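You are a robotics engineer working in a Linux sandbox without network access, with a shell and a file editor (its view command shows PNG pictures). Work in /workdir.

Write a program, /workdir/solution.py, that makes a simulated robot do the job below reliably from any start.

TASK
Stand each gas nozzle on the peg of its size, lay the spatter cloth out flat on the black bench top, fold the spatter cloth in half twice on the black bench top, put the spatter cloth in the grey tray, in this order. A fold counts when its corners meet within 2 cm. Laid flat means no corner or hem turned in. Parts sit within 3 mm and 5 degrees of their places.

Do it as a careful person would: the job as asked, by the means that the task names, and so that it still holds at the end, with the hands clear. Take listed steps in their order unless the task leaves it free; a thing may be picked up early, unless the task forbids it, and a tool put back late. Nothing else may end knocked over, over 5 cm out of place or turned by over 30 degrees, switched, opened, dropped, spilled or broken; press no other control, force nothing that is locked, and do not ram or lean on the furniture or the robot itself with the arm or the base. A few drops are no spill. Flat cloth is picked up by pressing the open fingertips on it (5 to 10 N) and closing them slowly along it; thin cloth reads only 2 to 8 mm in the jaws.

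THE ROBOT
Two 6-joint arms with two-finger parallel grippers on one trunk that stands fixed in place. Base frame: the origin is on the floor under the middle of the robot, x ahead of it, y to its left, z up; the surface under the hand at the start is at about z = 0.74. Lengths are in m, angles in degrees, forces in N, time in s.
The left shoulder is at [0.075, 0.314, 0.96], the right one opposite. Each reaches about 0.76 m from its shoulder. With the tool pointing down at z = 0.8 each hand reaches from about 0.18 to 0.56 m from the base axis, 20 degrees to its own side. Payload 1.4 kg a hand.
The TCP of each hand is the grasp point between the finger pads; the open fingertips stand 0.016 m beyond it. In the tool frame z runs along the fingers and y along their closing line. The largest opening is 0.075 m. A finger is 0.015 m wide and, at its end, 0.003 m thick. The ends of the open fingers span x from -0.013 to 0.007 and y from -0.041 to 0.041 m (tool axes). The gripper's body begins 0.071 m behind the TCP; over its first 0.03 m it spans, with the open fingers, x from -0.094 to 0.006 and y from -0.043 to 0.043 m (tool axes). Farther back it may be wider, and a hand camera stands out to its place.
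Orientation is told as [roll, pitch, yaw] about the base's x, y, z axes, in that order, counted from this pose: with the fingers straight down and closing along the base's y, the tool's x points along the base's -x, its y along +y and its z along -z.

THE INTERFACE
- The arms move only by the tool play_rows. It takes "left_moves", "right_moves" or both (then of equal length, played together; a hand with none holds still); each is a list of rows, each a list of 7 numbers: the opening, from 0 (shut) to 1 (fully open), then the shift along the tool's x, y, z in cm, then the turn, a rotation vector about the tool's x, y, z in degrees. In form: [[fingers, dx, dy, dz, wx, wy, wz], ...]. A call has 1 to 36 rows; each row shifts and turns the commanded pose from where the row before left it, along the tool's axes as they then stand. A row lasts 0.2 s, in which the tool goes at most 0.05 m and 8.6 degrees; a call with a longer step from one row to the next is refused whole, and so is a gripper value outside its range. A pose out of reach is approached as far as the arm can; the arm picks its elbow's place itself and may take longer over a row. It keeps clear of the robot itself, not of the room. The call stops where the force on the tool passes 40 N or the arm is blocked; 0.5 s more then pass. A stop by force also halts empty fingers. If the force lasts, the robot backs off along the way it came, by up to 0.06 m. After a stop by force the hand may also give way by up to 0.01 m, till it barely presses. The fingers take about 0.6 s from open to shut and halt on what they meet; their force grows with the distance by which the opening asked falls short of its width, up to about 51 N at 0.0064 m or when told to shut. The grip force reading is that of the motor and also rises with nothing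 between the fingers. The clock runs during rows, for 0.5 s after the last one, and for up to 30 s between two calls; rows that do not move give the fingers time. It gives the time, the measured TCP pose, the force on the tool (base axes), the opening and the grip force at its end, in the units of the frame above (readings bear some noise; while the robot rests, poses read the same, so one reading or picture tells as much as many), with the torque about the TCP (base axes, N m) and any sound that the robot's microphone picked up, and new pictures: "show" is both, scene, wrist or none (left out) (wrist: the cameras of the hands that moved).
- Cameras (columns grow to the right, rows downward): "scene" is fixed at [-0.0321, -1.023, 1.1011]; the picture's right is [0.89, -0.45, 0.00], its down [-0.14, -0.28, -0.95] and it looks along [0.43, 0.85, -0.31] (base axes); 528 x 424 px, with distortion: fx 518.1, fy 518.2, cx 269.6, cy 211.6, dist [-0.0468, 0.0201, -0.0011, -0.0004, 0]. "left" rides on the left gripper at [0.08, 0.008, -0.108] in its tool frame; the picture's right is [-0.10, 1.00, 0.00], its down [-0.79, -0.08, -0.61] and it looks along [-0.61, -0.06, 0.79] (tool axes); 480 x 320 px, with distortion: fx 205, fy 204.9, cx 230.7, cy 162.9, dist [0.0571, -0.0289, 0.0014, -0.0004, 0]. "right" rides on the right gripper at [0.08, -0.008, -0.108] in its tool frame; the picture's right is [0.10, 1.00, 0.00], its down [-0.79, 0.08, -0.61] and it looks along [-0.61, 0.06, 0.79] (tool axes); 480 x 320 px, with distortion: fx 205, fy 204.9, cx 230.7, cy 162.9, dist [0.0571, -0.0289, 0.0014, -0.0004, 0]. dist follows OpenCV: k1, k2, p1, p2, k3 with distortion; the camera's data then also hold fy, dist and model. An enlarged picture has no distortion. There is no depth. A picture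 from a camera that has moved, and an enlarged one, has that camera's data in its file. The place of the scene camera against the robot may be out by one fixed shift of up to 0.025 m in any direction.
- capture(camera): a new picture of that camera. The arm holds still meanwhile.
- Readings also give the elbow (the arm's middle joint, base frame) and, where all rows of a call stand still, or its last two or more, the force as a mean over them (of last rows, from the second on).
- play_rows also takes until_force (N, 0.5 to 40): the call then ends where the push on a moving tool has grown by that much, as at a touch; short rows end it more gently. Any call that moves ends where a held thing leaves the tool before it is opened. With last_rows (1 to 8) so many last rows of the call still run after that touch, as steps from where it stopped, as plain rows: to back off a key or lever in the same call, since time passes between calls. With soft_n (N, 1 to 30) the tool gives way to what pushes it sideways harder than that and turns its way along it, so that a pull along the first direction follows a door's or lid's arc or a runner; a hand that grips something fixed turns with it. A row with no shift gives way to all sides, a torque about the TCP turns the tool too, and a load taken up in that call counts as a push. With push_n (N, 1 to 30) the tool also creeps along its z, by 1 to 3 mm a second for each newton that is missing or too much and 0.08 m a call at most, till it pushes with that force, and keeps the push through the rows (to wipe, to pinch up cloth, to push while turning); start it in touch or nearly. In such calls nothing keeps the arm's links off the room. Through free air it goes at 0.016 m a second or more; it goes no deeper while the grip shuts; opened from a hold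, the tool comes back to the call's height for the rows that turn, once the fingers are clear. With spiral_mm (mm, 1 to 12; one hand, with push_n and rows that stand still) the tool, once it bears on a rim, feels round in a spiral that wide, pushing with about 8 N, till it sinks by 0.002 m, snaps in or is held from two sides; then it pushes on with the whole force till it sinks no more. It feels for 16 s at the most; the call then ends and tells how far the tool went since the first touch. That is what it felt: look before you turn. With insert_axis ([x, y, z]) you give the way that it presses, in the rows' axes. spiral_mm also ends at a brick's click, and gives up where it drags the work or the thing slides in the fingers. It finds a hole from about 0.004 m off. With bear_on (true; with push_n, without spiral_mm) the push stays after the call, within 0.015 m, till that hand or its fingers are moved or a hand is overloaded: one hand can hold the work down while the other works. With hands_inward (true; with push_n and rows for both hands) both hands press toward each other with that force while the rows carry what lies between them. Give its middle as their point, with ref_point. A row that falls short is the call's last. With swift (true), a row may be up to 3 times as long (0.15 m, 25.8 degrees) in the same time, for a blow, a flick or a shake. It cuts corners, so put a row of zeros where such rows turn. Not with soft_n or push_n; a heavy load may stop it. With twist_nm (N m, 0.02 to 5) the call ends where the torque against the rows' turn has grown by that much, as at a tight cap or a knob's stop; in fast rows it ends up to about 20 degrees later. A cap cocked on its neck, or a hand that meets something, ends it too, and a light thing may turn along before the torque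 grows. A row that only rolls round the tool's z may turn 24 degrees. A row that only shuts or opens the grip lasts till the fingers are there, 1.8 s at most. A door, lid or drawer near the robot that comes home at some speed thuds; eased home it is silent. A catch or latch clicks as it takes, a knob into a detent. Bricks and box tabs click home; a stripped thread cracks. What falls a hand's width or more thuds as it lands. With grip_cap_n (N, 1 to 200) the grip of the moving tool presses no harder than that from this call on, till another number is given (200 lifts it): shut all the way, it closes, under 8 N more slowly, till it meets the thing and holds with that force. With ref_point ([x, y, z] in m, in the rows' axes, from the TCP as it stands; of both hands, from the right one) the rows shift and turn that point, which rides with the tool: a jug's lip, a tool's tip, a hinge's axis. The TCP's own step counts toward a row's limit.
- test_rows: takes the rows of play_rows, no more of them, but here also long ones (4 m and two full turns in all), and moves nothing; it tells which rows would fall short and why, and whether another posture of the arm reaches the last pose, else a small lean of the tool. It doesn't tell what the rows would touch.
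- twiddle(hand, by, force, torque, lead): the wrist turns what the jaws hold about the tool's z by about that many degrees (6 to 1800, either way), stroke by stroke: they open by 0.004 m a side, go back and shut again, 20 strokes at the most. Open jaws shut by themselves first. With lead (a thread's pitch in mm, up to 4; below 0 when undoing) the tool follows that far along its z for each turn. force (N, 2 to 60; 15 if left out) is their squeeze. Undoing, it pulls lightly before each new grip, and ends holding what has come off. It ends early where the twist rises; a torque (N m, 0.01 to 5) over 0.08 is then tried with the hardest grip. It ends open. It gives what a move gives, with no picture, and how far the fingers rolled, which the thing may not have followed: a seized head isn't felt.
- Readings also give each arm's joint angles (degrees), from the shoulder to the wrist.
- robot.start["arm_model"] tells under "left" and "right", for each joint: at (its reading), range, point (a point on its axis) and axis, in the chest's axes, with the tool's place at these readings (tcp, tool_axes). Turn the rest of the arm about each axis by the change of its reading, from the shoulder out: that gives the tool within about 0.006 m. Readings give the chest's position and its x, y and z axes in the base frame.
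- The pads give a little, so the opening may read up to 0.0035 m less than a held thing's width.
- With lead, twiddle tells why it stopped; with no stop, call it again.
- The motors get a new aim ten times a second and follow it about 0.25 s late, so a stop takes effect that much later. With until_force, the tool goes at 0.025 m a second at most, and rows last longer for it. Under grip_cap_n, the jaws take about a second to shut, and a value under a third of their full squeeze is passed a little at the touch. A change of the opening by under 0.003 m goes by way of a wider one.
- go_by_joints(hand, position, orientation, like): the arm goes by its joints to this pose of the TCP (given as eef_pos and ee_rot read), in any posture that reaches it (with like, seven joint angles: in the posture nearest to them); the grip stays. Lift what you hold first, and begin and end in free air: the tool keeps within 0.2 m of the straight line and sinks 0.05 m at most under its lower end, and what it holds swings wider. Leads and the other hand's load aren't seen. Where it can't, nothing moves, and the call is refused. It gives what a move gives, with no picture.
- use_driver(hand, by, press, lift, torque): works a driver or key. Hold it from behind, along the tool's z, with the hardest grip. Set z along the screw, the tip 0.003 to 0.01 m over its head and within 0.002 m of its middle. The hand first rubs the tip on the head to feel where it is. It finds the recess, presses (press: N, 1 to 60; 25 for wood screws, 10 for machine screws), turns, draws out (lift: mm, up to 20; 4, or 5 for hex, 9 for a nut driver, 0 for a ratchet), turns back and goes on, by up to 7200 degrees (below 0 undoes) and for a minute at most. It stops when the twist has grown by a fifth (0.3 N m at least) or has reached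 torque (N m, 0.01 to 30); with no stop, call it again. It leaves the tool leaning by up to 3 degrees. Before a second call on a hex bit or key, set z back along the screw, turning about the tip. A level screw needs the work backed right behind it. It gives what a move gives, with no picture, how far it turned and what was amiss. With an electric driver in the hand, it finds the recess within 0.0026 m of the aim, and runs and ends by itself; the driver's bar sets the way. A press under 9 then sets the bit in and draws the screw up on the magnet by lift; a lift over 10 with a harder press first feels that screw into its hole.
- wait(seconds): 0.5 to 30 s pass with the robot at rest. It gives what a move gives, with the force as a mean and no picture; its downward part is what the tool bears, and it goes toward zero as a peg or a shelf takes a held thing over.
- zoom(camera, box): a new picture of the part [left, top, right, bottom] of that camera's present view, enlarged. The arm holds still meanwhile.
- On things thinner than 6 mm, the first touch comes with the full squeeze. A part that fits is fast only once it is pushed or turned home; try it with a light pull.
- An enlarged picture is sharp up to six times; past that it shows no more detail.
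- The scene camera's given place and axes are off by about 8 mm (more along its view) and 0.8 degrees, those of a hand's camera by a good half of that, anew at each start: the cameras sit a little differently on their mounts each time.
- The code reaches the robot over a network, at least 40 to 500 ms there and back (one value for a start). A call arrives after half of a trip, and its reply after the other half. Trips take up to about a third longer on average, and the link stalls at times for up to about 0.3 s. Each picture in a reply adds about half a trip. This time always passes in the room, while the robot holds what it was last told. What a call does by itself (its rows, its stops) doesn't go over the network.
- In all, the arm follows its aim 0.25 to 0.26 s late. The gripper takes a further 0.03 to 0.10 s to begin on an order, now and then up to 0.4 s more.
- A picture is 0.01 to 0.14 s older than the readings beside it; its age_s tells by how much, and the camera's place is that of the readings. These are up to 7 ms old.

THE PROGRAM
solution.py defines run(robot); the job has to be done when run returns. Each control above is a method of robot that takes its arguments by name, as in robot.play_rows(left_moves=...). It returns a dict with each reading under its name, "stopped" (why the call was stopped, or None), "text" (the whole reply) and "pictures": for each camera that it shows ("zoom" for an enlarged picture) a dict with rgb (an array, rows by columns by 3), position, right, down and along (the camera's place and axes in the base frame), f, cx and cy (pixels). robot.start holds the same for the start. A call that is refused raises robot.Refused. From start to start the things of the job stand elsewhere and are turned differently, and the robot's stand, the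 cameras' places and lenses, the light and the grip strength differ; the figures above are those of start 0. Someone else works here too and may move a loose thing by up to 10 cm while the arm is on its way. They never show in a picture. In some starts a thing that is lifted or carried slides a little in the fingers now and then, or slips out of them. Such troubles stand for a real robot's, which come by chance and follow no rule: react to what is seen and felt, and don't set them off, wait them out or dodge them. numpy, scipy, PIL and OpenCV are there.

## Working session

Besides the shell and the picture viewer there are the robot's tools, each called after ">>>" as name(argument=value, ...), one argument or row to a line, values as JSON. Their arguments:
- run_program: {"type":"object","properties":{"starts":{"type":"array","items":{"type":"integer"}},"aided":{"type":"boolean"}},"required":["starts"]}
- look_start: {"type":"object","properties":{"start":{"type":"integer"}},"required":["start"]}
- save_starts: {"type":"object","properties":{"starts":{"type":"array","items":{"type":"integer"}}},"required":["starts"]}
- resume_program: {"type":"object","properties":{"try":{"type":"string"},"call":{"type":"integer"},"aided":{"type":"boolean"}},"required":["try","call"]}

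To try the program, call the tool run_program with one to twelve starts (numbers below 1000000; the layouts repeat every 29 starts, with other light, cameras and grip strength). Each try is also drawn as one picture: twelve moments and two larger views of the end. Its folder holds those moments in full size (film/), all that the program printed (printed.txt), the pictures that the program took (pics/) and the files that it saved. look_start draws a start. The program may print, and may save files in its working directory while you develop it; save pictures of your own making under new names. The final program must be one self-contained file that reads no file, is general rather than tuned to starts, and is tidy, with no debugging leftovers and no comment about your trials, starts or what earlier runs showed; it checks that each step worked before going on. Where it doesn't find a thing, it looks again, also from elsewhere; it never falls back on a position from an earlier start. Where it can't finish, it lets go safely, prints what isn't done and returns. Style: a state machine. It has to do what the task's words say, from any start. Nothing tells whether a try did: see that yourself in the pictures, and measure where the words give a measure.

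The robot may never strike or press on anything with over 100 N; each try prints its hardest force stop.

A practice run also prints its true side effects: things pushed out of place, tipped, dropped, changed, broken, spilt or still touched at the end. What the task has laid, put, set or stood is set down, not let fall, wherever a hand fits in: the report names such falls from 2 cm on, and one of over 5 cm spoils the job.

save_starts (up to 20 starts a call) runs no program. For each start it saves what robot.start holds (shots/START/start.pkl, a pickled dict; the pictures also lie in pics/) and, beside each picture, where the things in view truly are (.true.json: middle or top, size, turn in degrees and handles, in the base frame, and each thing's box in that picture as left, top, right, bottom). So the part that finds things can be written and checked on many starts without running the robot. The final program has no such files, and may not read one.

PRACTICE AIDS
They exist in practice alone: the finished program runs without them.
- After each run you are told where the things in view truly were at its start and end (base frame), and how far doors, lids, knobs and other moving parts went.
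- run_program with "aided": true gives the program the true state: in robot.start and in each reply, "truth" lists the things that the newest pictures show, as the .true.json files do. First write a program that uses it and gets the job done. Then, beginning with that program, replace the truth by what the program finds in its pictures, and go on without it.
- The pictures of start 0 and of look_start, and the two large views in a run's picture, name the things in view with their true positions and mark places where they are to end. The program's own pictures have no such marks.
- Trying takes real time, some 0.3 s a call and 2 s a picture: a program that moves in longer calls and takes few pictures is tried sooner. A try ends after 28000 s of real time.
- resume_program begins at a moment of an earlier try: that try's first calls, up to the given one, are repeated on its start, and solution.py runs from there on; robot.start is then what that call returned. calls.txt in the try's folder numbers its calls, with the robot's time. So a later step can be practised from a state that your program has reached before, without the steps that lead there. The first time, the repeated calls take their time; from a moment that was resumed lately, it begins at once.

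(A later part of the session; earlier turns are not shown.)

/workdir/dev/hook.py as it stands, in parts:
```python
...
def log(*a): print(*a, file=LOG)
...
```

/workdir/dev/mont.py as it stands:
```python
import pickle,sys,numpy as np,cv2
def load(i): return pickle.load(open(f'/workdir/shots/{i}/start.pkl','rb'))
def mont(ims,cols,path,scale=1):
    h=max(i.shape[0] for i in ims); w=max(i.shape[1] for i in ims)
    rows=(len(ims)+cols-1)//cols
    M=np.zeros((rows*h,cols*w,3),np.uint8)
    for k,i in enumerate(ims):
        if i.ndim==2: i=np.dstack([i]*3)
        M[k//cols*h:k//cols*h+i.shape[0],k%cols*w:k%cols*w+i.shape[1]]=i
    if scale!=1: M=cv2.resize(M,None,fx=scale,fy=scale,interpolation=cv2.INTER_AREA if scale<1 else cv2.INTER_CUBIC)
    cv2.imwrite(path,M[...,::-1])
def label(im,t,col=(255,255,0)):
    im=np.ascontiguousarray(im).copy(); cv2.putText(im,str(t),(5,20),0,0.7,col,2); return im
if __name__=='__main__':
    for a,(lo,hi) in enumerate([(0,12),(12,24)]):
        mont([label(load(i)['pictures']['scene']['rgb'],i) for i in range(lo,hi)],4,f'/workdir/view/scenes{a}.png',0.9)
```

>>> run_program(
  starts=[1,2,3,5,6,9,10,14,16,17,20,21],
  aided=true,
)

```text
start 1: the program ran to its end; ended at 333 s after 188 calls; force stops 0; side effects: none; picture: runs/068_start1/film.png
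truly, at the start (base frame, m): ten millimetre gas nozzle middle [0.388, 0.447, 0.756], turned -37.0 degrees; thirteen millimetre gas nozzle middle [0.467, 0.362, 0.758], turned -84.0 degrees; sixteen millimetre gas nozzle middle [0.412, 0.398, 0.759], turned -49.0 degrees; nineteen millimetre gas nozzle middle [0.491, 0.42, 0.761], turned -2.0 degrees; twenty-two millimetre gas nozzle middle [0.573, 0.395, 0.762], turned 152.0 degrees; twenty-five millimetre gas nozzle middle [0.499, 0.472, 0.763], turned 113.0 degrees; spatter cloth middle [0.43, 0.041, 0.745], its own corners [[0.397, 0.009, 0.744], [0.306, -0.185, 0.741], [0.324, -0.053, 0.742], [0.591, 0.266, 0.765]], 51% lying open; black bench top top [0.55, 0.02, 0.74], turned -90.0 degrees; grey tray top [0.436, -0.385, 0.744], turned -109.0 degrees
truly, at the end (base frame, m): ten millimetre gas nozzle middle [0.388, 0.447, 0.756], turned -37.0 degrees; thirteen millimetre gas nozzle middle [0.467, 0.362, 0.758], turned -84.0 degrees; sixteen millimetre gas nozzle middle [0.412, 0.398, 0.759], turned -49.0 degrees; nineteen millimetre gas nozzle middle [0.491, 0.42, 0.761], turned -2.0 degrees; twenty-two millimetre gas nozzle middle [0.573, 0.395, 0.762], turned 152.0 degrees; twenty-five millimetre gas nozzle middle [0.499, 0.472, 0.763], turned 113.0 degrees; spatter cloth middle [0.419, -0.017, 0.745], its own corners [[0.527, 0.065, 0.757], [0.486, 0.073, 0.741], [0.497, 0.079, 0.742], [0.541, 0.079, 0.741]], 28% lying open; black bench top top [0.55, 0.02, 0.74], turned -90.0 degrees; grey tray top [0.436, -0.385, 0.744], turned -109.0 degrees; grey tray middle [0.436, -0.385, 0.757], turned -109.0 degrees
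(0.008, 0.014, 0.1) (0.02, 0.02)
#39 [1.8][2.9] hang[317,281] dx[-4,15] t50 laid[-17,-34,-20,1] nosmooth [-17,-34,-20,1] 26
#71 [2.2,2.2] hang[281,268] dx[17,12] t50 laid[-21,-2,-6,-1] [0,3,-7,5] 19
seen [-2,16,2,12] [8,3,8,6]
#113 f1 [-12,14][-4,12] imb [2,0]
#130 turned [-14,-9][-14,-3] 0
#169 held [3.2,4.7] [[46,26],[48,29]]
#183 f2 max 55 0-1[41,-8] 3-2[44,0] 0-3[-14,-14] 1-2[-11,-6] z[17,1,2,1]
#188 TROUBLE the right hand does not reach far enough
real 670

start 2: the program ran to its end; ended at 359 s after 215 calls; force stops 0; side effects: spatter cloth is still touched; picture: runs/068_start2/film.png
truly, at the start (base frame, m): ten millimetre gas nozzle middle [0.421, 0.461, 0.756], turned -51.0 degrees; thirteen millimetre gas nozzle middle [0.381, 0.414, 0.758], turned 133.0 degrees; sixteen millimetre gas nozzle middle [0.37, 0.327, 0.759], turned -24.0 degrees; nineteen millimetre gas nozzle middle [0.494, 0.387, 0.761], turned 112.0 degrees; twenty-two millimetre gas nozzle middle [0.334, 0.464, 0.762], turned -111.0 degrees; twenty-five millimetre gas nozzle middle [0.301, 0.36, 0.763], turned 32.0 degrees; spatter cloth middle [0.414, -0.014, 0.745], its own corners [[0.381, -0.046, 0.744], [0.294, -0.241, 0.741], [0.309, -0.109, 0.742], [0.571, 0.214, 0.765]], 52% lying open; black bench top top [0.55, -0.03, 0.74], turned -90.0 degrees; grey tray top [0.408, -0.443, 0.744], turned -104.0 degrees; wide bush middle [0.395, 0.79, 0.757], turned -90.0 degrees; corner boss middle [0.45, 0.79, 0.757], turned -90.0 degrees; wide bush middle [0.395, 0.84, 0.757], turned -90.0 degrees; slotted top plate middle [0.32, 0.885, 0.766], turned -90.0 degrees; corner boss middle [0.5, 0.79, 0.757], turned -90.0 degrees
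truly, at the end (base frame, m): ten millimetre gas nozzle middle [0.421, 0.461, 0.756], turned -51.0 degrees; thirteen millimetre gas nozzle middle [0.381, 0.414, 0.758], turned 133.0 degrees; sixteen millimetre gas nozzle middle [0.37, 0.327, 0.759], turned -24.0 degrees; nineteen millimetre gas nozzle middle [0.494, 0.387, 0.761], turned 112.0 degrees; twenty-two millimetre gas nozzle middle [0.334, 0.464, 0.762], turned -111.0 degrees; twenty-five millimetre gas nozzle middle [0.301, 0.36, 0.763], turned 32.0 degrees; spatter cloth middle [0.366, -0.128, 0.78], its own corners [[0.278, -0.23, 0.756], [0.504, -0.045, 0.741], [0.511, -0.041, 0.745], [0.36, -0.037, 0.922]], 30% lying open; black bench top top [0.55, -0.03, 0.74], turned -90.0 degrees; grey tray top [0.408, -0.443, 0.744], turned -104.0 degrees; grey tray middle [0.408, -0.443, 0.757], turned -104.0 degrees; nozzle leaflet middle [0.733, 0.195, 0.873], turned -86.0 degrees
(0.012, 0.01, 0.1) (0.02, 0.035)
#36 [6.1][2.2] hang[302,269] dx[43,59] t51 laid[-15,-3,-24,-11] nosmooth [-15,-3,-24,-11] 26
#73 [2.5,2.5] hang[262,269] dx[37,33] t50 laid[-23,-46,-4,-1] [0,-26,-4,5] 18
#122 [2.5,2.5] hang[267,274] dx[36,40] t49 laid[-23,-18,-5,0] [-2,1,-5,4] 6
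seen [-2,17,2,1] [6,5,1,3]
#163 f1 [-7,9][-5,6] imb [-2,2]
#180 turned [-10,-6][-8,-3] -5
#215 TROUBLE the far end of the cloth is not to be seen
real 682

start 3: the program ran to its end; ended at 211 s after 140 calls; force stops 0; side effects: none; picture: runs/068_start3/film.png
truly, at the start (base frame, m): ten millimetre gas nozzle middle [0.576, 0.411, 0.756], turned 22.0 degrees; thirteen millimetre gas nozzle middle [0.347, 0.555, 0.758], turned 43.0 degrees; sixteen millimetre gas nozzle middle [0.516, 0.437, 0.759], turned 3.0 degrees; nineteen millimetre gas nozzle middle [0.486, 0.507, 0.761], turned 97.0 degrees; twenty-two millimetre gas nozzle middle [0.401, 0.509, 0.762], turned -118.0 degrees; twenty-five millimetre gas nozzle middle [0.506, 0.582, 0.763], turned 49.0 degrees; spatter cloth middle [0.509, 0.082, 0.745], its own corners [[0.477, 0.049, 0.744], [0.394, -0.148, 0.741], [0.406, -0.016, 0.742], [0.662, 0.312, 0.765]], 51% lying open; black bench top top [0.6, 0.07, 0.74], turned -90.0 degrees; grey tray top [0.519, -0.32, 0.744], turned -85.0 degrees
truly, at the end (base frame, m): ten millimetre gas nozzle middle [0.576, 0.411, 0.756], turned 22.0 degrees; thirteen millimetre gas nozzle middle [0.347, 0.555, 0.758], turned 43.0 degrees; sixteen millimetre gas nozzle middle [0.516, 0.437, 0.759], turned 3.0 degrees; nineteen millimetre gas nozzle middle [0.486, 0.507, 0.761], turned 97.0 degrees; twenty-two millimetre gas nozzle middle [0.401, 0.509, 0.762], turned -118.0 degrees; twenty-five millimetre gas nozzle middle [0.506, 0.582, 0.763], turned 49.0 degrees; spatter cloth middle [0.65, 0.232, 0.758], its own corners [[0.636, 0.352, 0.755], [0.615, 0.261, 0.742], [0.531, 0.063, 0.751], [0.694, 0.338, 0.741]], 32% lying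 open; black bench top top [0.6, 0.07, 0.74], turned -90.0 degrees; grey tray top [0.519, -0.32, 0.744], turned -85.0 degrees; grey tray middle [0.519, -0.32, 0.757], turned -85.0 degrees
(0.008, 0.02, 0.1) (0.02, 0.02)
#39 [1.9][2.4] hang[298,265] dx[46,79] t60 laid[-38,-16,-2,-10] nosmooth [-38,-16,-2,-10] 15
#83 [2.5,2.4] hang[257,273] dx[44,46] t59 laid[-39,-20,-3,-2] [-17,-17,-6,3] 12
#120 T the cloth has slipped out
seen [-84,-95,-79,-76] [101,4,102,41]
real 455

start 5: the program ran to its end; ended at 248 s after 189 calls; force stops 0; side effects: spatter cloth is still touched; picture: runs/068_start5/film.png
truly, at the start (base frame, m): ten millimetre gas nozzle middle [0.416, 0.41, 0.756], turned 133.0 degrees; thirteen millimetre gas nozzle middle [0.365, 0.492, 0.758], turned -154.0 degrees; sixteen millimetre gas nozzle middle [0.306, 0.417, 0.759], turned -116.0 degrees; nineteen millimetre gas nozzle middle [0.567, 0.499, 0.761], turned -131.0 degrees; twenty-two millimetre gas nozzle middle [0.473, 0.343, 0.762], turned -62.0 degrees; twenty-five millimetre gas nozzle middle [0.604, 0.345, 0.763], turned -87.0 degrees; spatter cloth middle [0.462, -0.047, 0.745], its own corners [[0.424, -0.073, 0.744], [0.306, -0.252, 0.741], [0.343, -0.124, 0.742], [0.654, 0.153, 0.765]], 52% lying open; black bench top top [0.6, -0.03, 0.74], turned -90.0 degrees; grey tray top [0.469, -0.455, 0.744], turned -95.0 degrees; wide bush middle [0.445, 0.79, 0.757], turned -90.0 degrees; corner boss middle [0.5, 0.79, 0.757], turned -90.0 degrees
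truly, at the end (base frame, m): ten millimetre gas nozzle middle [0.416, 0.41, 0.756], turned 133.0 degrees; thirteen millimetre gas nozzle middle [0.365, 0.492, 0.758], turned -154.0 degrees; sixteen millimetre gas nozzle middle [0.306, 0.417, 0.759], turned -116.0 degrees; nineteen millimetre gas nozzle middle [0.567, 0.499, 0.761], turned -131.0 degrees; twenty-two millimetre gas nozzle middle [0.473, 0.343, 0.762], turned -62.0 degrees; twenty-five millimetre gas nozzle middle [0.604, 0.345, 0.763], turned -87.0 degrees; spatter cloth middle [0.48, -0.066, 0.765], its own corners [[0.469, -0.132, 0.779], [0.551, 0.035, 0.741], [0.555, 0.044, 0.742], [0.507, 0.002, 0.852]], 23% lying open; black bench top top [0.6, -0.03, 0.74], turned -90.0 degrees; grey tray top [0.469, -0.455, 0.744], turned -95.0 degrees; grey tray middle [0.469, -0.455, 0.757], turned -95.0 degrees; nozzle leaflet middle [0.792, 0.284, 0.873], turned -81.0 degrees
(0.008, 0.014, 0.1) (0.02, 0.035)
#38 [2.3][2.7] hang[300,256] dx[55,88] t60 laid[-22,-11,-3,2] nosmooth [-22,-11,-3,2] 21
#78 [2.3,2.3] hang[263,248] dx[41,117] t58 laid[-28,-12,-2,1] [0,-4,-2,5] 12
seen [2,4,8,7] [3,3,11,2]
#128 f1 [-5,6][-8,10] imb [-1,1]
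#154 turned [-7,-4][-10,-7] 0
#189 TROUBLE the far end of the cloth is not to be seen
real 549

start 6: the program ran to its end; ended at 235 s after 148 calls; force stops 0; side effects: none; picture: runs/068_start6/film.png
truly, at the start (base frame, m): ten millimetre gas nozzle middle [0.524, 0.439, 0.756], turned 126.0 degrees; thirteen millimetre gas nozzle middle [0.65, 0.454, 0.758], turned 172.0 degrees; sixteen millimetre gas nozzle middle [0.439, 0.428, 0.759], turned -138.0 degrees; nineteen millimetre gas nozzle middle [0.31, 0.47, 0.761], turned 123.0 degrees; twenty-two millimetre gas nozzle middle [0.426, 0.492, 0.762], turned -53.0 degrees; twenty-five millimetre gas nozzle middle [0.329, 0.597, 0.763], turned 134.0 degrees; spatter cloth middle [0.445, 0.08, 0.745], its own corners [[0.406, 0.056, 0.744], [0.279, -0.116, 0.741], [0.322, 0.01, 0.742], [0.648, 0.268, 0.765]], 51% lying open; black bench top top [0.6, 0.07, 0.74], turned -90.0 degrees; grey tray top [0.451, -0.37, 0.744], turned -90.0 degrees; grey tray middle [0.451, -0.37, 0.757], turned -90.0 degrees
truly, at the end (base frame, m): ten millimetre gas nozzle middle [0.524, 0.439, 0.756], turned 126.0 degrees; thirteen millimetre gas nozzle middle [0.65, 0.454, 0.758], turned 172.0 degrees; sixteen millimetre gas nozzle middle [0.439, 0.428, 0.759], turned -138.0 degrees; nineteen millimetre gas nozzle middle [0.31, 0.47, 0.761], turned 123.0 degrees; twenty-two millimetre gas nozzle middle [0.426, 0.492, 0.762], turned -53.0 degrees; twenty-five millimetre gas nozzle middle [0.329, 0.597, 0.763], turned 134.0 degrees; spatter cloth middle [0.466, 0.02, 0.741], its own corners [[0.279, 0.241, 0.741], [0.301, -0.195, 0.741], [0.638, -0.197, 0.741], [0.602, 0.219, 0.741]],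 100% lying open; black bench top top [0.6, 0.07, 0.74], turned -90.0 degrees; grey tray top [0.451, -0.37, 0.744], turned -90.0 degrees; grey tray middle [0.451, -0.37, 0.757], turned -90.0 degrees
(0.012, 0.01, 0.1) (0.02, 0.02)
#41 [2.3][3.0] hang[297,280] dx[18,28] t55 laid[-76,-53,-7,-50] nosmooth [-76,-53,-7,-50] 48
#82 [3.6,2.3] hang[232,271] dx[21,53] t54 laid[-101,-16,-44,-105] [-36,-16,-39,-94] 32
#132 [2.6,1.7] hang[280,234] dx[27,51] t54 laid[-33,-40,-22,-33] [-3,-13,-22,-26] 13
seen [-7,-21,-14,-2] [8,13,7,10]
real 504

start 9: the program ran to its end; ended at 335 s after 228 calls; force stops 0; side effects: spatter cloth is still touched; picture: runs/068_start9/film.png
truly, at the start (base frame, m): ten millimetre gas nozzle middle [0.324, 0.467, 0.756], turned -64.0 degrees; thirteen millimetre gas nozzle middle [0.531, 0.441, 0.758], turned 64.0 degrees; sixteen millimetre gas nozzle middle [0.394, 0.433, 0.759], turned 120.0 degrees; nineteen millimetre gas nozzle middle [0.451, 0.391, 0.761], turned 170.0 degrees; twenty-two millimetre gas nozzle middle [0.674, 0.578, 0.762], turned 68.0 degrees; twenty-five millimetre gas nozzle middle [0.646, 0.404, 0.763], turned -13.0 degrees; spatter cloth middle [0.481, 0.056, 0.745], its own corners [[0.445, 0.027, 0.744], [0.34, -0.159, 0.741], [0.368, -0.029, 0.742], [0.659, 0.268, 0.765]], 51% lying open; black bench top top [0.6, 0.02, 0.74], turned -90.0 degrees; grey tray top [0.552, -0.376, 0.744], turned -103.0 degrees
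truly, at the end (base frame, m): ten millimetre gas nozzle middle [0.324, 0.467, 0.756], turned -64.0 degrees; thirteen millimetre gas nozzle middle [0.531, 0.441, 0.758], turned 64.0 degrees; sixteen millimetre gas nozzle middle [0.394, 0.433, 0.759], turned 120.0 degrees; nineteen millimetre gas nozzle middle [0.451, 0.391, 0.761], turned 170.0 degrees; twenty-two millimetre gas nozzle middle [0.674, 0.578, 0.762], turned 68.0 degrees; twenty-five millimetre gas nozzle middle [0.646, 0.404, 0.763], turned -13.0 degrees; spatter cloth middle [0.425, -0.039, 0.789], its own corners [[0.339, -0.033, 0.837], [0.536, 0.049, 0.748], [0.536, 0.06, 0.753], [0.401, 0.057, 0.921]], 27% lying open; black bench top top [0.6, 0.02, 0.74], turned -90.0 degrees; grey tray top [0.552, -0.376, 0.744], turned -103.0 degrees; grey tray middle [0.552, -0.376, 0.757], turned -103.0 degrees
(0.008, 0.02, 0.1) (0.02, 0.035)
#40 [2.4][2.4] hang[286,276] dx[89,55] t61 laid[-14,-13,-2,-22] nosmooth [-14,-13,-2,-22] 19
#82 [2.4,2.4] hang[249,276] dx[44,56] t60 laid[-40,-13,-2,-2] [-16,-13,-4,4] 6
#121 [2.4,2.4] hang[264,268] dx[46,51] t60 laid[-39,-14,-2,0] [-17,-12,-5,4] 6
seen [-13,1,2,5] [5,23,1,3]
#169 f1 [-7,10][-5,8] imb [-1,19]
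#195 turned [-10,-6][-8,-5] 0
#228 TROUBLE the far end of the cloth is not to be seen
real 679

start 10: the program ran to its end; ended at 446 s after 273 calls; force stops 0; side effects: cloth tray tipped; cloth tray on the floor; picture: runs/068_start10/film.png
truly, at the start (base frame, m): ten millimetre gas nozzle middle [0.449, 0.48, 0.756], turned 47.0 degrees; thirteen millimetre gas nozzle middle [0.584, 0.433, 0.758], turned 77.0 degrees; sixteen millimetre gas nozzle middle [0.323, 0.357, 0.759], turned -120.0 degrees; nineteen millimetre gas nozzle middle [0.382, 0.352, 0.761], turned 14.0 degrees; twenty-two millimetre gas nozzle middle [0.637, 0.454, 0.762], turned 86.0 degrees; twenty-five millimetre gas nozzle middle [0.469, 0.361, 0.763], turned 137.0 degrees; spatter cloth middle [0.44, -0.046, 0.745], its own corners [[0.4, -0.069, 0.744], [0.267, -0.236, 0.741], [0.315, -0.112, 0.742], [0.649, 0.135, 0.765]], 52% lying open; black bench top top [0.6, -0.03, 0.74], turned -90.0 degrees; grey tray top [0.508, -0.455, 0.744], turned -92.0 degrees
truly, at the end (base frame, m): ten millimetre gas nozzle middle [0.449, 0.48, 0.756], turned 47.0 degrees; thirteen millimetre gas nozzle middle [0.584, 0.433, 0.758], turned 77.0 degrees; sixteen millimetre gas nozzle middle [0.323, 0.357, 0.759], turned -120.0 degrees; nineteen millimetre gas nozzle middle [0.382, 0.352, 0.761], turned 14.0 degrees; twenty-two millimetre gas nozzle middle [0.637, 0.454, 0.762], turned 86.0 degrees; twenty-five millimetre gas nozzle middle [0.469, 0.361, 0.763], turned 137.0 degrees; spatter cloth middle [0.468, -0.432, 0.75], its own corners [[0.451, -0.359, 0.743], [0.401, -0.299, 0.741], [0.398, -0.296, 0.747], [0.534, -0.442, 0.749]], 27% lying open; black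 bench top top [0.6, -0.03, 0.74], turned -90.0 degrees; grey tray top [0.051, -1.047, 0.031], turned 7.0 degrees
(0.008, 0.014, 0.1) (0.02, 0.02)
#39 [2.3][2.3] hang[299,270] dx[42,45] t55 laid[-22,-8,-24,0] nosmooth [-22,-8,-24,0] 32
#80 [2.3,2.3] hang[265,260] dx[31,39] t60 laid[-23,-3,-4,-4] [-1,0,-5,3] 9
seen [-4,21,9,12] [2,3,4,4]
#132 f1 [10,2][-3,2] imb [26,2]
#158 turned [-1,10][-3,-3] 0
#197 held [3.9,4.7] [[48,32],[48,28]]
#211 f2 max 28 0-1[-25,2] 3-2[-20,-18] 0-3[-7,15] 1-2[-2,-5] z[4,1,3,11]
#229 t2 max 205 0-1[86,-114] 3-2[152,-137] 0-3[-63,19] 1-2[3,-4] z[3,1,6,13]
#272 tray [6.2] max 200 0-1[50,-60] 3-2[136,-146] 0-3[-83,83] 1-2[3,-3] z[3,1,7,9]
real 940

start 14: the program ran to its end; ended at 361 s after 189 calls; force stops 0; side effects: none; picture: runs/068_start14/film.png
truly, at the start (base frame, m): ten millimetre gas nozzle middle [0.405, 0.496, 0.756], turned 58.0 degrees; thirteen millimetre gas nozzle middle [0.295, 0.395, 0.758], turned -3.0 degrees; sixteen millimetre gas nozzle middle [0.34, 0.44, 0.759], turned -85.0 degrees; nineteen millimetre gas nozzle middle [0.488, 0.425, 0.761], turned 105.0 degrees; twenty-two millimetre gas nozzle middle [0.538, 0.446, 0.762], turned 90.0 degrees; twenty-five millimetre gas nozzle middle [0.411, 0.404, 0.763], turned 34.0 degrees; spatter cloth middle [0.346, 0.026, 0.745], its own corners [[0.308, 0.0, 0.744], [0.187, -0.177, 0.741], [0.226, -0.05, 0.742], [0.541, 0.222, 0.765]], 52% lying open; black bench top top [0.5, 0.02, 0.74], turned -90.0 degrees; grey tray top [0.422, -0.388, 0.744], turned -93.0 degrees; wide bush middle [0.345, 0.84, 0.757], turned -90.0 degrees; corner boss middle [0.4, 0.84, 0.757], turned -90.0 degrees; wide bush middle [0.345, 0.89, 0.757], turned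 -90.0 degrees
truly, at the end (base frame, m): ten millimetre gas nozzle middle [0.405, 0.496, 0.756], turned 58.0 degrees; thirteen millimetre gas nozzle middle [0.295, 0.395, 0.758], turned -3.0 degrees; sixteen millimetre gas nozzle middle [0.34, 0.44, 0.759], turned -85.0 degrees; nineteen millimetre gas nozzle middle [0.488, 0.425, 0.761], turned 105.0 degrees; twenty-two millimetre gas nozzle middle [0.538, 0.446, 0.762], turned 90.0 degrees; twenty-five millimetre gas nozzle middle [0.411, 0.404, 0.763], turned 34.0 degrees; spatter cloth middle [0.412, -0.001, 0.741], its own corners [[0.238, 0.184, 0.741], [0.236, -0.205, 0.741], [0.586, -0.22, 0.741], [0.576, 0.221, 0.741]], 97% lying open; black bench top top [0.5, 0.02, 0.74], turned -90.0 degrees; grey tray top [0.422, -0.388, 0.744], turned -93.0 degrees; grey tray middle [0.422, -0.388, 0.757], turned -93.0 degrees
(0.012, 0.01, 0.1) (0.02, 0.035)
#45 [2.6][2.5] hang[303,264] dx[31,85] t45 laid[-20,-30,-5,3] [0,-21,-3,6] 21
#105 [0.0,2.3][2.3] hang[263,261] dx[41,33] t44 laid[-63,0,0,-12] [-26,3,-1,-3] 16
#178 T the fingers get no hold on the cloth
seen [-38,2,6,-11] [2,6,6,2]
real 709

start 16: the program ran to its end; ended at 181 s after 127 calls; force stops 0; side effects: none; picture: runs/068_start16/film.png
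truly, at the start (base frame, m): ten millimetre gas nozzle middle [0.509, 0.462, 0.756], turned 104.0 degrees; thirteen millimetre gas nozzle middle [0.572, 0.454, 0.758], turned 134.0 degrees; sixteen millimetre gas nozzle middle [0.584, 0.519, 0.759], turned -167.0 degrees; nineteen millimetre gas nozzle middle [0.449, 0.542, 0.761], turned -46.0 degrees; twenty-two millimetre gas nozzle middle [0.389, 0.542, 0.762], turned -120.0 degrees; twenty-five millimetre gas nozzle middle [0.351, 0.387, 0.763], turned 68.0 degrees; spatter cloth middle [0.45, 0.046, 0.745], its own corners [[0.417, 0.014, 0.744], [0.323, -0.178, 0.741], [0.342, -0.046, 0.742], [0.614, 0.269, 0.765]], 51% lying open; black bench top top [0.6, 0.02, 0.74], turned -90.0 degrees; grey tray top [0.45, -0.38, 0.744], turned -72.0 degrees; wide bush middle [0.445, 0.84, 0.757], turned -90.0 degrees; grey tray middle [0.45, -0.38, 0.757], turned -72.0 degrees
truly, at the end (base frame, m): ten millimetre gas nozzle middle [0.509, 0.462, 0.756], turned 104.0 degrees; thirteen millimetre gas nozzle middle [0.572, 0.454, 0.758], turned 134.0 degrees; sixteen millimetre gas nozzle middle [0.584, 0.519, 0.759], turned -167.0 degrees; nineteen millimetre gas nozzle middle [0.449, 0.542, 0.761], turned -46.0 degrees; twenty-two millimetre gas nozzle middle [0.389, 0.542, 0.762], turned -120.0 degrees; twenty-five millimetre gas nozzle middle [0.351, 0.387, 0.763], turned 68.0 degrees; spatter cloth middle [0.465, 0.014, 0.741], its own corners [[0.282, 0.238, 0.741], [0.289, -0.199, 0.741], [0.603, -0.2, 0.741], [0.637, 0.233, 0.741]], 98% lying open; black bench top top [0.6, 0.02, 0.74], turned -90.0 degrees; grey tray top [0.45, -0.38, 0.744], turned -72.0 degrees; grey tray middle [0.45, -0.38, 0.757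], turned -72.0 degrees
(0.008, 0.02, 0.1) (0.02, 0.02)
#39 [2.0][2.6] hang[288,282] dx[15,88] t54 laid[-15,-40,-4,-2] nosmooth [-15,-40,-4,-2] 18
#78 [2.3,2.3] hang[248,292] dx[52,39] t54 laid[-21,-40,-4,-1] [-1,-37,-6,3] 18
#111 [2.3,2.3] hang[256,288] dx[38,20] t54 laid[-20,-41,-4,0] [-3,-36,-6,5] 18
seen [0,-16,-1,10] [4,6,4,4]
real 409

start 17: the program ran to its end; ended at 304 s after 179 calls; force stops 0; side effects: spatter cloth is still touched; picture: runs/068_start17/film.png
truly, at the start (base frame, m): ten millimetre gas nozzle middle [0.581, 0.482, 0.756], turned 22.0 degrees; thirteen millimetre gas nozzle middle [0.456, 0.399, 0.758], turned -76.0 degrees; sixteen millimetre gas nozzle middle [0.408, 0.298, 0.759], turned 171.0 degrees; nineteen millimetre gas nozzle middle [0.53, 0.393, 0.761], turned 13.0 degrees; twenty-two millimetre gas nozzle middle [0.595, 0.36, 0.762], turned 129.0 degrees; twenty-five millimetre gas nozzle middle [0.286, 0.37, 0.763], turned 22.0 degrees; spatter cloth middle [0.406, -0.053, 0.745], its own corners [[0.367, -0.079, 0.744], [0.246, -0.255, 0.741], [0.285, -0.128, 0.742], [0.602, 0.142, 0.765]], 52% lying open; black bench top top [0.55, -0.08, 0.74], turned -90.0 degrees; grey tray top [0.437, -0.46, 0.744], turned -85.0 degrees; wide bush middle [0.395, 0.74, 0.757], turned -90.0 degrees; corner boss middle [0.45, 0.74, 0.757], turned -90.0 degrees; wide bush middle [0.395, 0.79, 0.757], turned -90.0 degrees; slotted top plate middle [0.32, 0.835, 0.766], turned -90.0 degrees; corner boss middle [0.5, 0.74, 0.757], turned -90.0 degrees; corner boss middle [0.45, 0.79, 0.757], turned -90.0 degrees; grey tray middle [0.437, -0.46, 0.757], turned -85.0 degrees
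truly, at the end (base frame, m): ten millimetre gas nozzle middle [0.581, 0.482, 0.756], turned 22.0 degrees; thirteen millimetre gas nozzle middle [0.456, 0.399, 0.758], turned -76.0 degrees; sixteen millimetre gas nozzle middle [0.408, 0.298, 0.759], turned 171.0 degrees; nineteen millimetre gas nozzle middle [0.53, 0.393, 0.761], turned 13.0 degrees; twenty-two millimetre gas nozzle middle [0.595, 0.36, 0.762], turned 129.0 degrees; twenty-five millimetre gas nozzle middle [0.286, 0.37, 0.763], turned 22.0 degrees; spatter cloth middle [0.402, -0.207, 0.771], its own corners [[0.418, -0.136, 0.855], [0.468, -0.127, 0.741], [0.493, -0.106, 0.741], [0.418, -0.138, 0.886]], 24% lying open; black bench top top [0.55, -0.08, 0.74], turned -90.0 degrees; grey tray top [0.437, -0.46, 0.744], turned -85.0 degrees; grey tray middle [0.437, -0.46, 0.757], turned -85.0 degrees; nozzle leaflet middle [0.762, 0.131, 0.873], turned -93.0 degrees
(0.008, 0.014, 0.1) (0.02, 0.035)
#40 [2.6][2.3] hang[296,269] dx[35,28] t50 laid[-21,-12,-1,-11] nosmooth [-21,-12,-1,-11] 18
#87 [2.3,2.3] hang[258,272] dx[39,21] t49 laid[-23,-2,-5,-1] [-8,0,-5,4] 18
seen [-3,3,4,8] [4,4,8,2]
#128 f1 [-5,8][-17,29] imb [0,3]
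#145 turned [-8,-4][-30,-15] 0
#179 TROUBLE the hands do not get to their places
real 617

start 20: the program ran to its end; ended at 194 s after 141 calls; force stops 0; side effects: none; picture: runs/068_start20/film.png
truly, at the start (base frame, m): ten millimetre gas nozzle middle [0.322, 0.466, 0.756], turned 17.0 degrees; thirteen millimetre gas nozzle middle [0.444, 0.328, 0.758], turned 23.0 degrees; sixteen millimetre gas nozzle middle [0.313, 0.325, 0.759], turned -15.0 degrees; nineteen millimetre gas nozzle middle [0.311, 0.389, 0.761], turned -18.0 degrees; twenty-two millimetre gas nozzle middle [0.527, 0.513, 0.762], turned -100.0 degrees; twenty-five millimetre gas nozzle middle [0.459, 0.384, 0.763], turned -45.0 degrees; spatter cloth middle [0.449, -0.036, 0.745], its own corners [[0.407, -0.058, 0.744], [0.271, -0.222, 0.741], [0.322, -0.099, 0.742], [0.665, 0.135, 0.764]], 52% lying open; black bench top top [0.55, -0.03, 0.74], turned -90.0 degrees; grey tray top [0.451, -0.444, 0.744], turned -88.0 degrees; nozzle leaflet middle [0.711, 0.342, 0.873], turned -89.0 degrees
truly, at the end (base frame, m): ten millimetre gas nozzle middle [0.322, 0.466, 0.756], turned 17.0 degrees; thirteen millimetre gas nozzle middle [0.444, 0.328, 0.758], turned 23.0 degrees; sixteen millimetre gas nozzle middle [0.313, 0.325, 0.759], turned -15.0 degrees; nineteen millimetre gas nozzle middle [0.311, 0.389, 0.761], turned -18.0 degrees; twenty-two millimetre gas nozzle middle [0.527, 0.513, 0.762], turned -100.0 degrees; twenty-five millimetre gas nozzle middle [0.459, 0.384, 0.763], turned -45.0 degrees; spatter cloth middle [0.419, -0.04, 0.741], its own corners [[0.24, 0.188, 0.741], [0.239, -0.252, 0.741], [0.555, -0.258, 0.741], [0.594, 0.174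, 0.741]], 97% lying open; black bench top top [0.55, -0.03, 0.74], turned -90.0 degrees; grey tray top [0.451, -0.444, 0.744], turned -88.0 degrees; grey tray middle [0.451, -0.444, 0.757], turned -88.0 degrees
(0.012, 0.01, 0.1) (0.02, 0.02)
#39 [2.8][2.8] hang[293,281] dx[7,37] t51 laid[-19,0,-1,-1] nosmooth [-19,0,-1,-1] 14
#85 [2.4,2.4] hang[269,256] dx[39,43] t49 laid[-19,-40,-4,0] [0,-35,-6,3] 18
#125 [2.4,2.4] hang[256,275] dx[61,13] t49 laid[-19,-39,-4,0] [0,-34,-6,4] 18
seen [-2,-8,-1,3] [6,5,3,8]
real 430

start 21: the program ran to its end; ended at 159 s after 110 calls; force stops 0; side effects: none; picture: runs/068_start21/film.png
truly, at the start (base frame, m): ten millimetre gas nozzle middle [0.378, 0.471, 0.756], turned 170.0 degrees; thirteen millimetre gas nozzle middle [0.285, 0.463, 0.758], turned 46.0 degrees; sixteen millimetre gas nozzle middle [0.468, 0.596, 0.759], turned -119.0 degrees; nineteen millimetre gas nozzle middle [0.408, 0.623, 0.761], turned 20.0 degrees; twenty-two millimetre gas nozzle middle [0.387, 0.542, 0.762], turned 0.0 degrees; twenty-five millimetre gas nozzle middle [0.571, 0.507, 0.763], turned -29.0 degrees; spatter cloth middle [0.515, 0.141, 0.745], its own corners [[0.477, 0.116, 0.744], [0.351, -0.058, 0.741], [0.393, 0.073, 0.742], [0.729, 0.32, 0.752]], 52% lying open; black bench top top [0.6, 0.12, 0.74], turned -90.0 degrees; grey tray top [0.555, -0.311, 0.744], turned -92.0 degrees
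truly, at the end (base frame, m): ten millimetre gas nozzle middle [0.378, 0.471, 0.756], turned 170.0 degrees; thirteen millimetre gas nozzle middle [0.285, 0.463, 0.758], turned 46.0 degrees; sixteen millimetre gas nozzle middle [0.468, 0.596, 0.759], turned -119.0 degrees; nineteen millimetre gas nozzle middle [0.408, 0.623, 0.761], turned 20.0 degrees; twenty-two millimetre gas nozzle middle [0.387, 0.542, 0.762], turned 0.0 degrees; twenty-five millimetre gas nozzle middle [0.571, 0.507, 0.763], turned -29.0 degrees; spatter cloth middle [0.374, 0.23, 0.75], its own corners [[0.334, 0.306, 0.746], [0.321, 0.04, 0.775], [0.402, 0.259, 0.744], [0.6, 0.325, 0.752]], 36% lying open; black bench top top [0.6, 0.12, 0.74], turned -90.0 degrees; grey tray top [0.555, -0.311, 0.744], turned -92.0 degrees; grey tray middle [0.555, -0.311, 0.757], turned -92.0 degrees
(0.008, 0.02, 0.1) (0.02, 0.035)
#56 [2.3][0.0][2.5] hang[256,75] dx[22,33] t61 laid[-174,-117,-231,-83] nosmooth [-174,-117,-231,-83] 44
#78 T the hands do not get to their places
#99 T a corner of the cloth is not where it was
seen [-13,-120,-64,-145] [134,110,10,3]
real 358
```

```bash
cd /workdir; cat dev/pk.py | head -40; python - <<'E'
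import pickle
for k in (16,20,9,10):
    P = pickle.load(open(f'runs/068_start{k}/log.pkl','rb'))
    print(k, ' '.join(f"{p['n']}{p['cam'][0]}{'z' if p['box'] else ''}" for p in P))
E
```

```text
#!/usr/bin/env python3
# pk.py out cols scale run:idx,idx,... (indices into log.pkl pictures, negative ok; 'all' or a:b)
import sys,pickle,cv2,glob
sys.path.insert(0,'/workdir/dev')
from mont import mont,label
out,cols,sc=sys.argv[1],int(sys.argv[2]),float(sys.argv[3]); ims=[]
for a in sys.argv[4:]:
    run,sel=a.split('=')
    P=pickle.load(open(f'/workdir/runs/{run}/log.pkl','rb'))
    if ':' in sel: lo,hi=sel.split(':'); S=P[int(lo or 0):int(hi) if hi else None]
    elif sel[0]=='#': S=[p for p in P if p['n'] in map(int,sel[1:].split(','))]
    else: S=[P[int(i)] for i in sel.split(',')]
    for p in S:
        im=p['rgb']
        if im.shape[0]!=320: im=cv2.resize(im,(int(im.shape[1]*320/im.shape[0]),320),interpolation=cv2.INTER_AREA)
        ims.append(label(im.copy(),f"{run.split('start')[-1]} #{p['n']} {p['cam'][0]}"))
mont(ims,cols,f'/workdir/view/{out}.png',sc)
16 1l 2r 5r 8l 9l 11lz 20rz 32s 34lz 35rz 36s 39s 40lz 42lz 44lz 46lz 47s 50l 51l 53l 54l 56l 57l 59l 60l 62lz 63rz 71s 73lz 74rz 75s 78s 79lz 80rz 89s 92l 93l 95lz 96rz 104s 106lz 107rz 108s 111s 112lz 113rz 122s 125l 126l 127s
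20 1l 2r 5r 8l 9l 11lz 22rz 32s 34lz 35rz 36s 39s 40lz 42lz 44lz 46lz 47s 50l 51l 53l 54l 56l 57l 59l 60l 62lz 63rz 78s 80lz 81rz 82s 85s 86lz 87rz 96s 99l 100l 102lz 103rz 118s 120lz 121rz 122s 125s 126lz 127rz 136s 139l 140l 141s
9 1l 2r 5r 8l 9l 11lz 20rz 33s 35lz 36rz 37s 40s 41lz 43lz 45lz 47lz 48s 51l 52l 54l 55l 57l 58l 60l 61l 63lz 64rz 75s 77lz 78rz 79s 82s 83lz 84rz 86rz 95s 98l 99l 101lz 102rz 114s 116lz 117rz 118s 121s 122lz 123rz 125rz 134s 137l 138l 139s 141l 142r 157l 158r 160s 162s 164lz 165rz 166s 169s 172l 173l 175l 176l 178l 179l 181l 182l 195s 199l 200l 202l 203l 205l 206l 208l 209l 211lz 212rz 225s 226l 227r 228s
10 1l 2r 5r 8l 9l 11lz 20rz 32s 34lz 35rz 36s 39s 40lz 42lz 44lz 46lz 47s 50l 51l 53l 54l 56l 57l 59l 60l 62lz 63rz 73s 75lz 76rz 77s 80s 81lz 82rz 91s 94l 95l 97l 98l 100l 101l 103l 104l 105s 107l 108r 120l 121r 123s 125s 127lz 128rz 129s 132s 135l 136l 138l 139l 141l 142l 144l 145l 158s 162l 163l 165l 166l 168l 169l 171l 172l 174lz 175rz 186s 187l 188r 189s 191l 192r 193s 195s 196lz 197rz 201s 202l 211s 215r 216r 229s 232r 233r 235rz 249rz 250s 254rz 266rz 267s 270r 273s
```

```bash
cd /workdir; python dev/pk.py a 5 .64 068_start16=#50,73,74,92,125 068_start20=#50,80,81,99,139 068_start9=#50,77,78,98,137; for k in 3 14 6; do python - <<E
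import pickle
P = pickle.load(open('runs/068_start$k/log.pkl','rb'))
print($k, ' '.join(f"{p['n']}{p['cam'][0]}{'z' if p['box'] else ''}" for p in P))
E
done
```

```text
3 1l 2r 5r 8l 9l 11lz 20rz 31s 34lz 35rz 36s 39s 40lz 42lz 44lz 46lz 47s 50l 51l 53l 54l 56l 57l 59l 60l 62lz 63rz 65rz 67rz 76s 78lz 79rz 80s 83s 84lz 85rz 87rz 96s 99l 100l 102lz 103rz 121lz 122rz 123s 126s 129l 130l 132l 133l 135l 136l 138l 139l 140s
14 1l 2r 5r 8l 9l 11lz 21rz 23rz 25rz 38s 40lz 41rz 42s 45s 46lz 47rz 56s 59l 60l 62lz 63rz 77lz 78s 83lz 98s 100lz 101rz 102s 105s 106lz 107rz 116s 119l 120l 122lz 123rz 137lz 138s 142lz 156lz 157s 161lz 175lz 176s 179lz 180rz 181s 184s 187l 188l 189s
6 1l 2r 5r 8l 9l 11lz 22rz 34s 36lz 37rz 38s 41s 42lz 44lz 46lz 48lz 49s 52l 53l 55lz 57lz 59lz 61lz 62rz 75s 77lz 78rz 79s 82s 83lz 85lz 87lz 88rz 90rz 99s 102l 103l 105l 106l 108l 109l 111l 112l 114lz 115rz 125s 127lz 128rz 129s 132s 133lz 134rz 143s 146l 147l 148s
```

View /workdir/view/a.png

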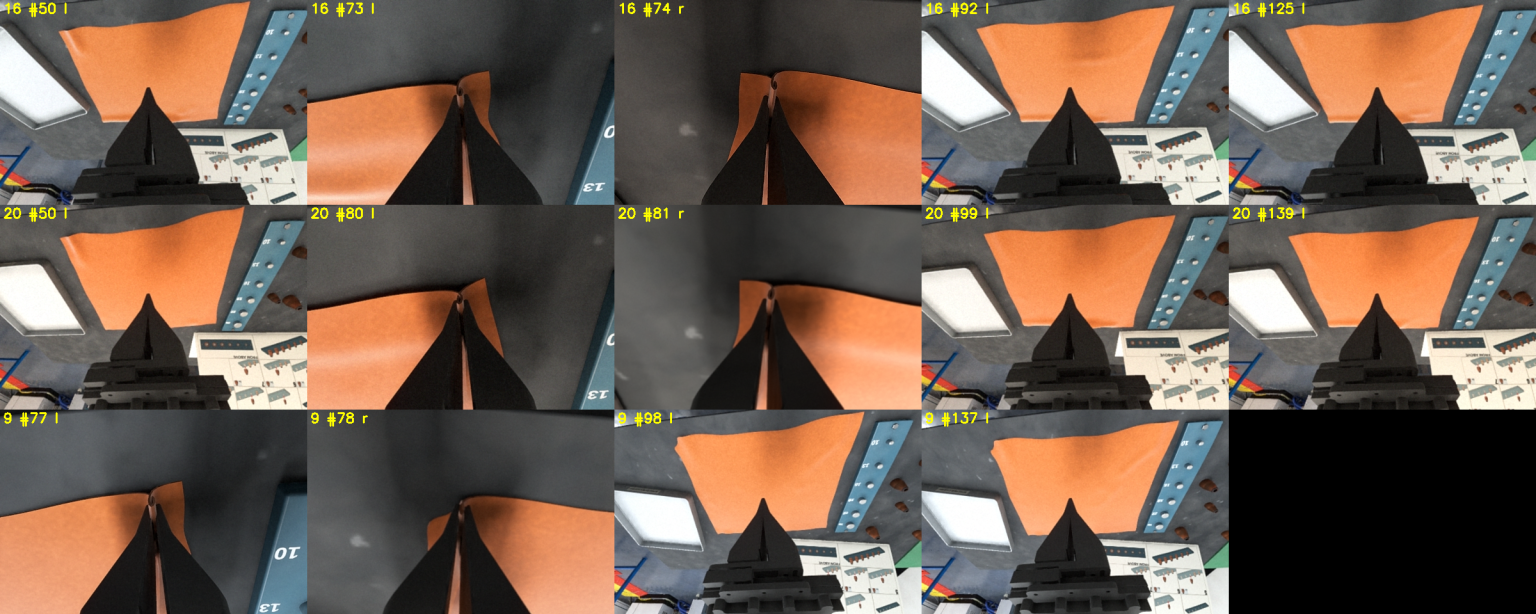

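```bash
cd /workdir; for k in 16 20 9 5 10; do echo $k; grep -A1 -E "^#[0-9]+ hang" runs/068_start$k/log.txt | grep corners | head -3; grep "^  hang" runs/068_start$k/log.txt | head -3; done; grep -E "^#(6[3-9]|7[0-2]) " runs/068_start16/log.txt | cut -c1-330; ls runs/068_start16/ runs/068_start16/film; python - <<'E'
import pickle
m = pickle.load(open('shots/0/start.pkl','rb'))['arm_model']['left']
for k in m: print(k, m[k])
E
```

```text
16
   corners [[644, 192, 1089], [642, -147, 1052], [724, -199, 806], [649, 219, 795]]
   corners [[632, 192, 1062], [640, -138, 1040], [674, -177, 789], [686, 251, 830]]
   corners [[639, 198, 1063], [639, -140, 1043], [654, -187, 792], [677, 243, 820]]
  hang [[634, 207, 1083], [636, -146, 1088]] [54, 55]
  hang [[634, 187, 1078], [635, -133, 1081]] [54, 55]
  hang [[639, 186, 1076], [634, -129, 1080]] [54, 55]
20
   corners [[596, 139, 1090], [584, -202, 1075], [619, -271, 806], [589, 160, 796]]
   corners [[587, 144, 1061], [585, -196, 1064], [627, -267, 823], [624, 170, 811]]
   corners [[583, 151, 1062], [585, -197, 1062], [596, -245, 800], [643, 186, 823]]
  hang [[582, 150, 1089], [582, -201, 1087]] [51, 50]
  hang [[585, 134, 1080], [584, -190, 1079]] [49, 50]
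  hang [[582, 135, 1079], [583, -187, 1075]] [49, 49]
9
   corners [[642, 193, 1097], [632, -148, 1086], [688, -188, 817], [725, 196, 807]]
   corners [[638, 203, 1064], [644, -132, 1073], [693, -181, 809], [681, 252, 835]]
   corners [[640, 206, 1070], [643, -134, 1090], [685, -198, 821], [682, 235, 821]]
  hang [[636, 205, 1093], [633, -131, 1093]] [61, 61]
  hang [[637, 198, 1084], [637, -131, 1085]] [60, 60]
  hang [[636, 198, 1085], [634, -129, 1089]] [60, 60]
5
   corners [[646, 133, 1098], [642, -203, 1070], [722, -270, 828], [689, 150, 790]]
   corners [[640, 142, 1056], [643, -204, 1065], [752, -226, 830], [677, 161, 810]]
   corners [[462, 183, 764], [468, -251, 766], [475, -265, 767], [462, 174, 762]]
  hang [[634, 140, 1090], [634, -210, 1084]] [60, 59]
  hang [[636, 127, 1073], [635, -205, 1078]] [58, 59]
  hang [[472, 149, 921], [468, -249, 923]] [4, 5]
10
   corners [[644, 118, 1085], [636, -207, 1074], [674, -264, 815], [673, 137, 784]]
   corners [[639, 134, 1061], [639, -213, 1073], [672, -258, 822], [662, 166, 817]]
   corners [[486, 181, 772], [462, -256, 762], [472, -257, 764], [483, 155, 787]]
  hang [[631, 130, 1083], [629, -200, 1085]] [55, 55]
  hang [[631, 127, 1082], [633, -197, 1082]] [60, 60]
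  hang [[468, 146, 927], [462, -237, 924]] [0, 0]
#63 t=91.6 zoom {'camera': 'right', 'box': [62, 0, 338, 184]}
#64 t=93.0 play_rows {'left_moves': 2, 'right_moves': 2} | l [0.2907, 0.1968, 0.8012] [0.4, 1.0, -0.7] F[0.1, 0.5, 0.8] w0.0446 0.1 | r [0.3162, -0.1514, 0.7973] [0.7, 0.1, 2.5] F[-0.2, -1.1, 1.5] w0.0449 0.0
#65 t=94.1 play_rows {'left_moves': 2, 'right_moves': 2} | l [0.2904, 0.1967, 0.7721] [0.8, 1.5, -1.2] F[-0.6, -0.5, 1.2] w0.0446 0.1 | r [0.3153, -0.1521, 0.7687] [0.7, 0.2, 2.5] F[-0.4, 1.2, 1.5] w0.0449 0.1
#66 t=94.9 play_rows {'left_moves': 1, 'right_moves': 1} | l [0.2897, 0.1973, 0.7712] [0.8, 1.7, -1.8] F[0.4, 0.1, 1.2] w0.0446 0.0 | r [0.3157, -0.1531, 0.7692] [0.9, 0.3, 2.8] F[0.0, -0.6, 1.0] w0.0449 0.1
#67 t=97.9 play_rows {'left_moves': 12, 'right_moves': 12} | l [0.2922, 0.1961, 0.7573] [0.6, 1.0, -1.6] F[0.1, -0.5, 7.2] w0.0446 0.0 | r [0.3178, -0.153, 0.7568] [0.9, -0.3, 2.8] F[-0.7, 0.2, 8.0] w0.0449 0.1
#68 t=102.7 play_rows {'left_moves': 12, 'right_moves': 12} | l [0.2935, 0.1873, 0.7569] [-1.7, 0.7, -1.3] F[-0.1, -1.5, 7.5] w0.0023 58.1 | r [0.3174, -0.1467, 0.7568] [2.5, -0.2, 2.3] F[-0.1, 2.3, 8.2] w0.0023 57.8
#69 t=103.9 play_rows {'left_moves': 3, 'right_moves': 3} | l [0.2927, 0.1875, 0.7576] [-1.7, 0.9, -1.4] F[0.2, -1.7, 1.5] w0.0023 58.0 | r [0.3167, -0.1466, 0.7583] [2.6, 0.1, 2.2] F[-0.2, 1.2, 1.2] w0.0023 57.6
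#69 pinch [('l', 2.3), ('r', 2.3)]
#70 t=108.5 play_rows {'left_moves': 19, 'right_moves': 19} | l [0.6188, 0.1871, 1.0903] [3.9, -52.5, -4.1] F[-3.5, 1.0, -2.7] w0.0023 58.2 | r [0.6215, -0.1325, 1.0897] [-2.3, -55.1, 2.7] F[2.4, 0.6, 0.8] w0.0023 58.0
#71 t=108.5 capture {'camera': 'scene'}
#71 hang sides [331, 256, 430, 245] c0 [632, 192, 322] 0.17 375
#72 t=114.7 play_rows {'left_moves': 27, 'right_moves': 27} | l [0.3123, 0.1962, 0.763] [-0.7, 0.7, 0.1] F[1.8, -2.8, -0.5] w0.0023 58.1 | r [0.3095, -0.1354, 0.761] [1.5, -0.1, -0.2] F[2.3, 1.9, -2.2] w0.0023 57.9
runs/068_start16/:
calls.txt
film
film.png
log.pkl
log.txt
pics
printed.txt
solution.py

runs/068_start16/film:
00_0s.png
01_20s.png
02_37s.png
03_56s.png
04_66s.png
05_80s.png
06_108s.png
07_115s.png
08_130s.png
09_154s.png
10_174s.png
11_181s.png
at [-42.68, 4.65, 0.0, 103.71, 71.32, 90.58, -42.52]
range [[-148.0, 173.0], [-88.0, 118.0], [0.0, 0.0], [2.0, 175.0], [-88.0, 88.0], [2.0, 178.0], [-118.0, 118.0]]
point [[0.06, 0.3, -0.0409], [0.0747, 0.3135, 0.0], [0.0747, 0.3135, 0.0], [0.0905, 0.3281, 0.2631], [0.2753, 0.4985, 0.2429], [0.3046, 0.5256, 0.1691], [0.2755, 0.4992, 0.1336]]
axis [[0.0, 0.0, -1.0], [-0.6779, 0.7351, 0.0], [0.0, 0.0, 0.0], [-0.6779, 0.7351, 0.0], [-0.6779, 0.7351, 0.0], [0.7351, 0.6779, 0.0054], [0.0029, -0.0111, 0.9999]]
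slides [False, False, False, False, False, False, False]
tcp [0.2311, 0.5005, 0.0027]
tool_axes [[-1.0, -0.0028, 0.0029], [-0.0028, 0.9999, 0.0111], [-0.0029, 0.0111, -0.9999]]
```

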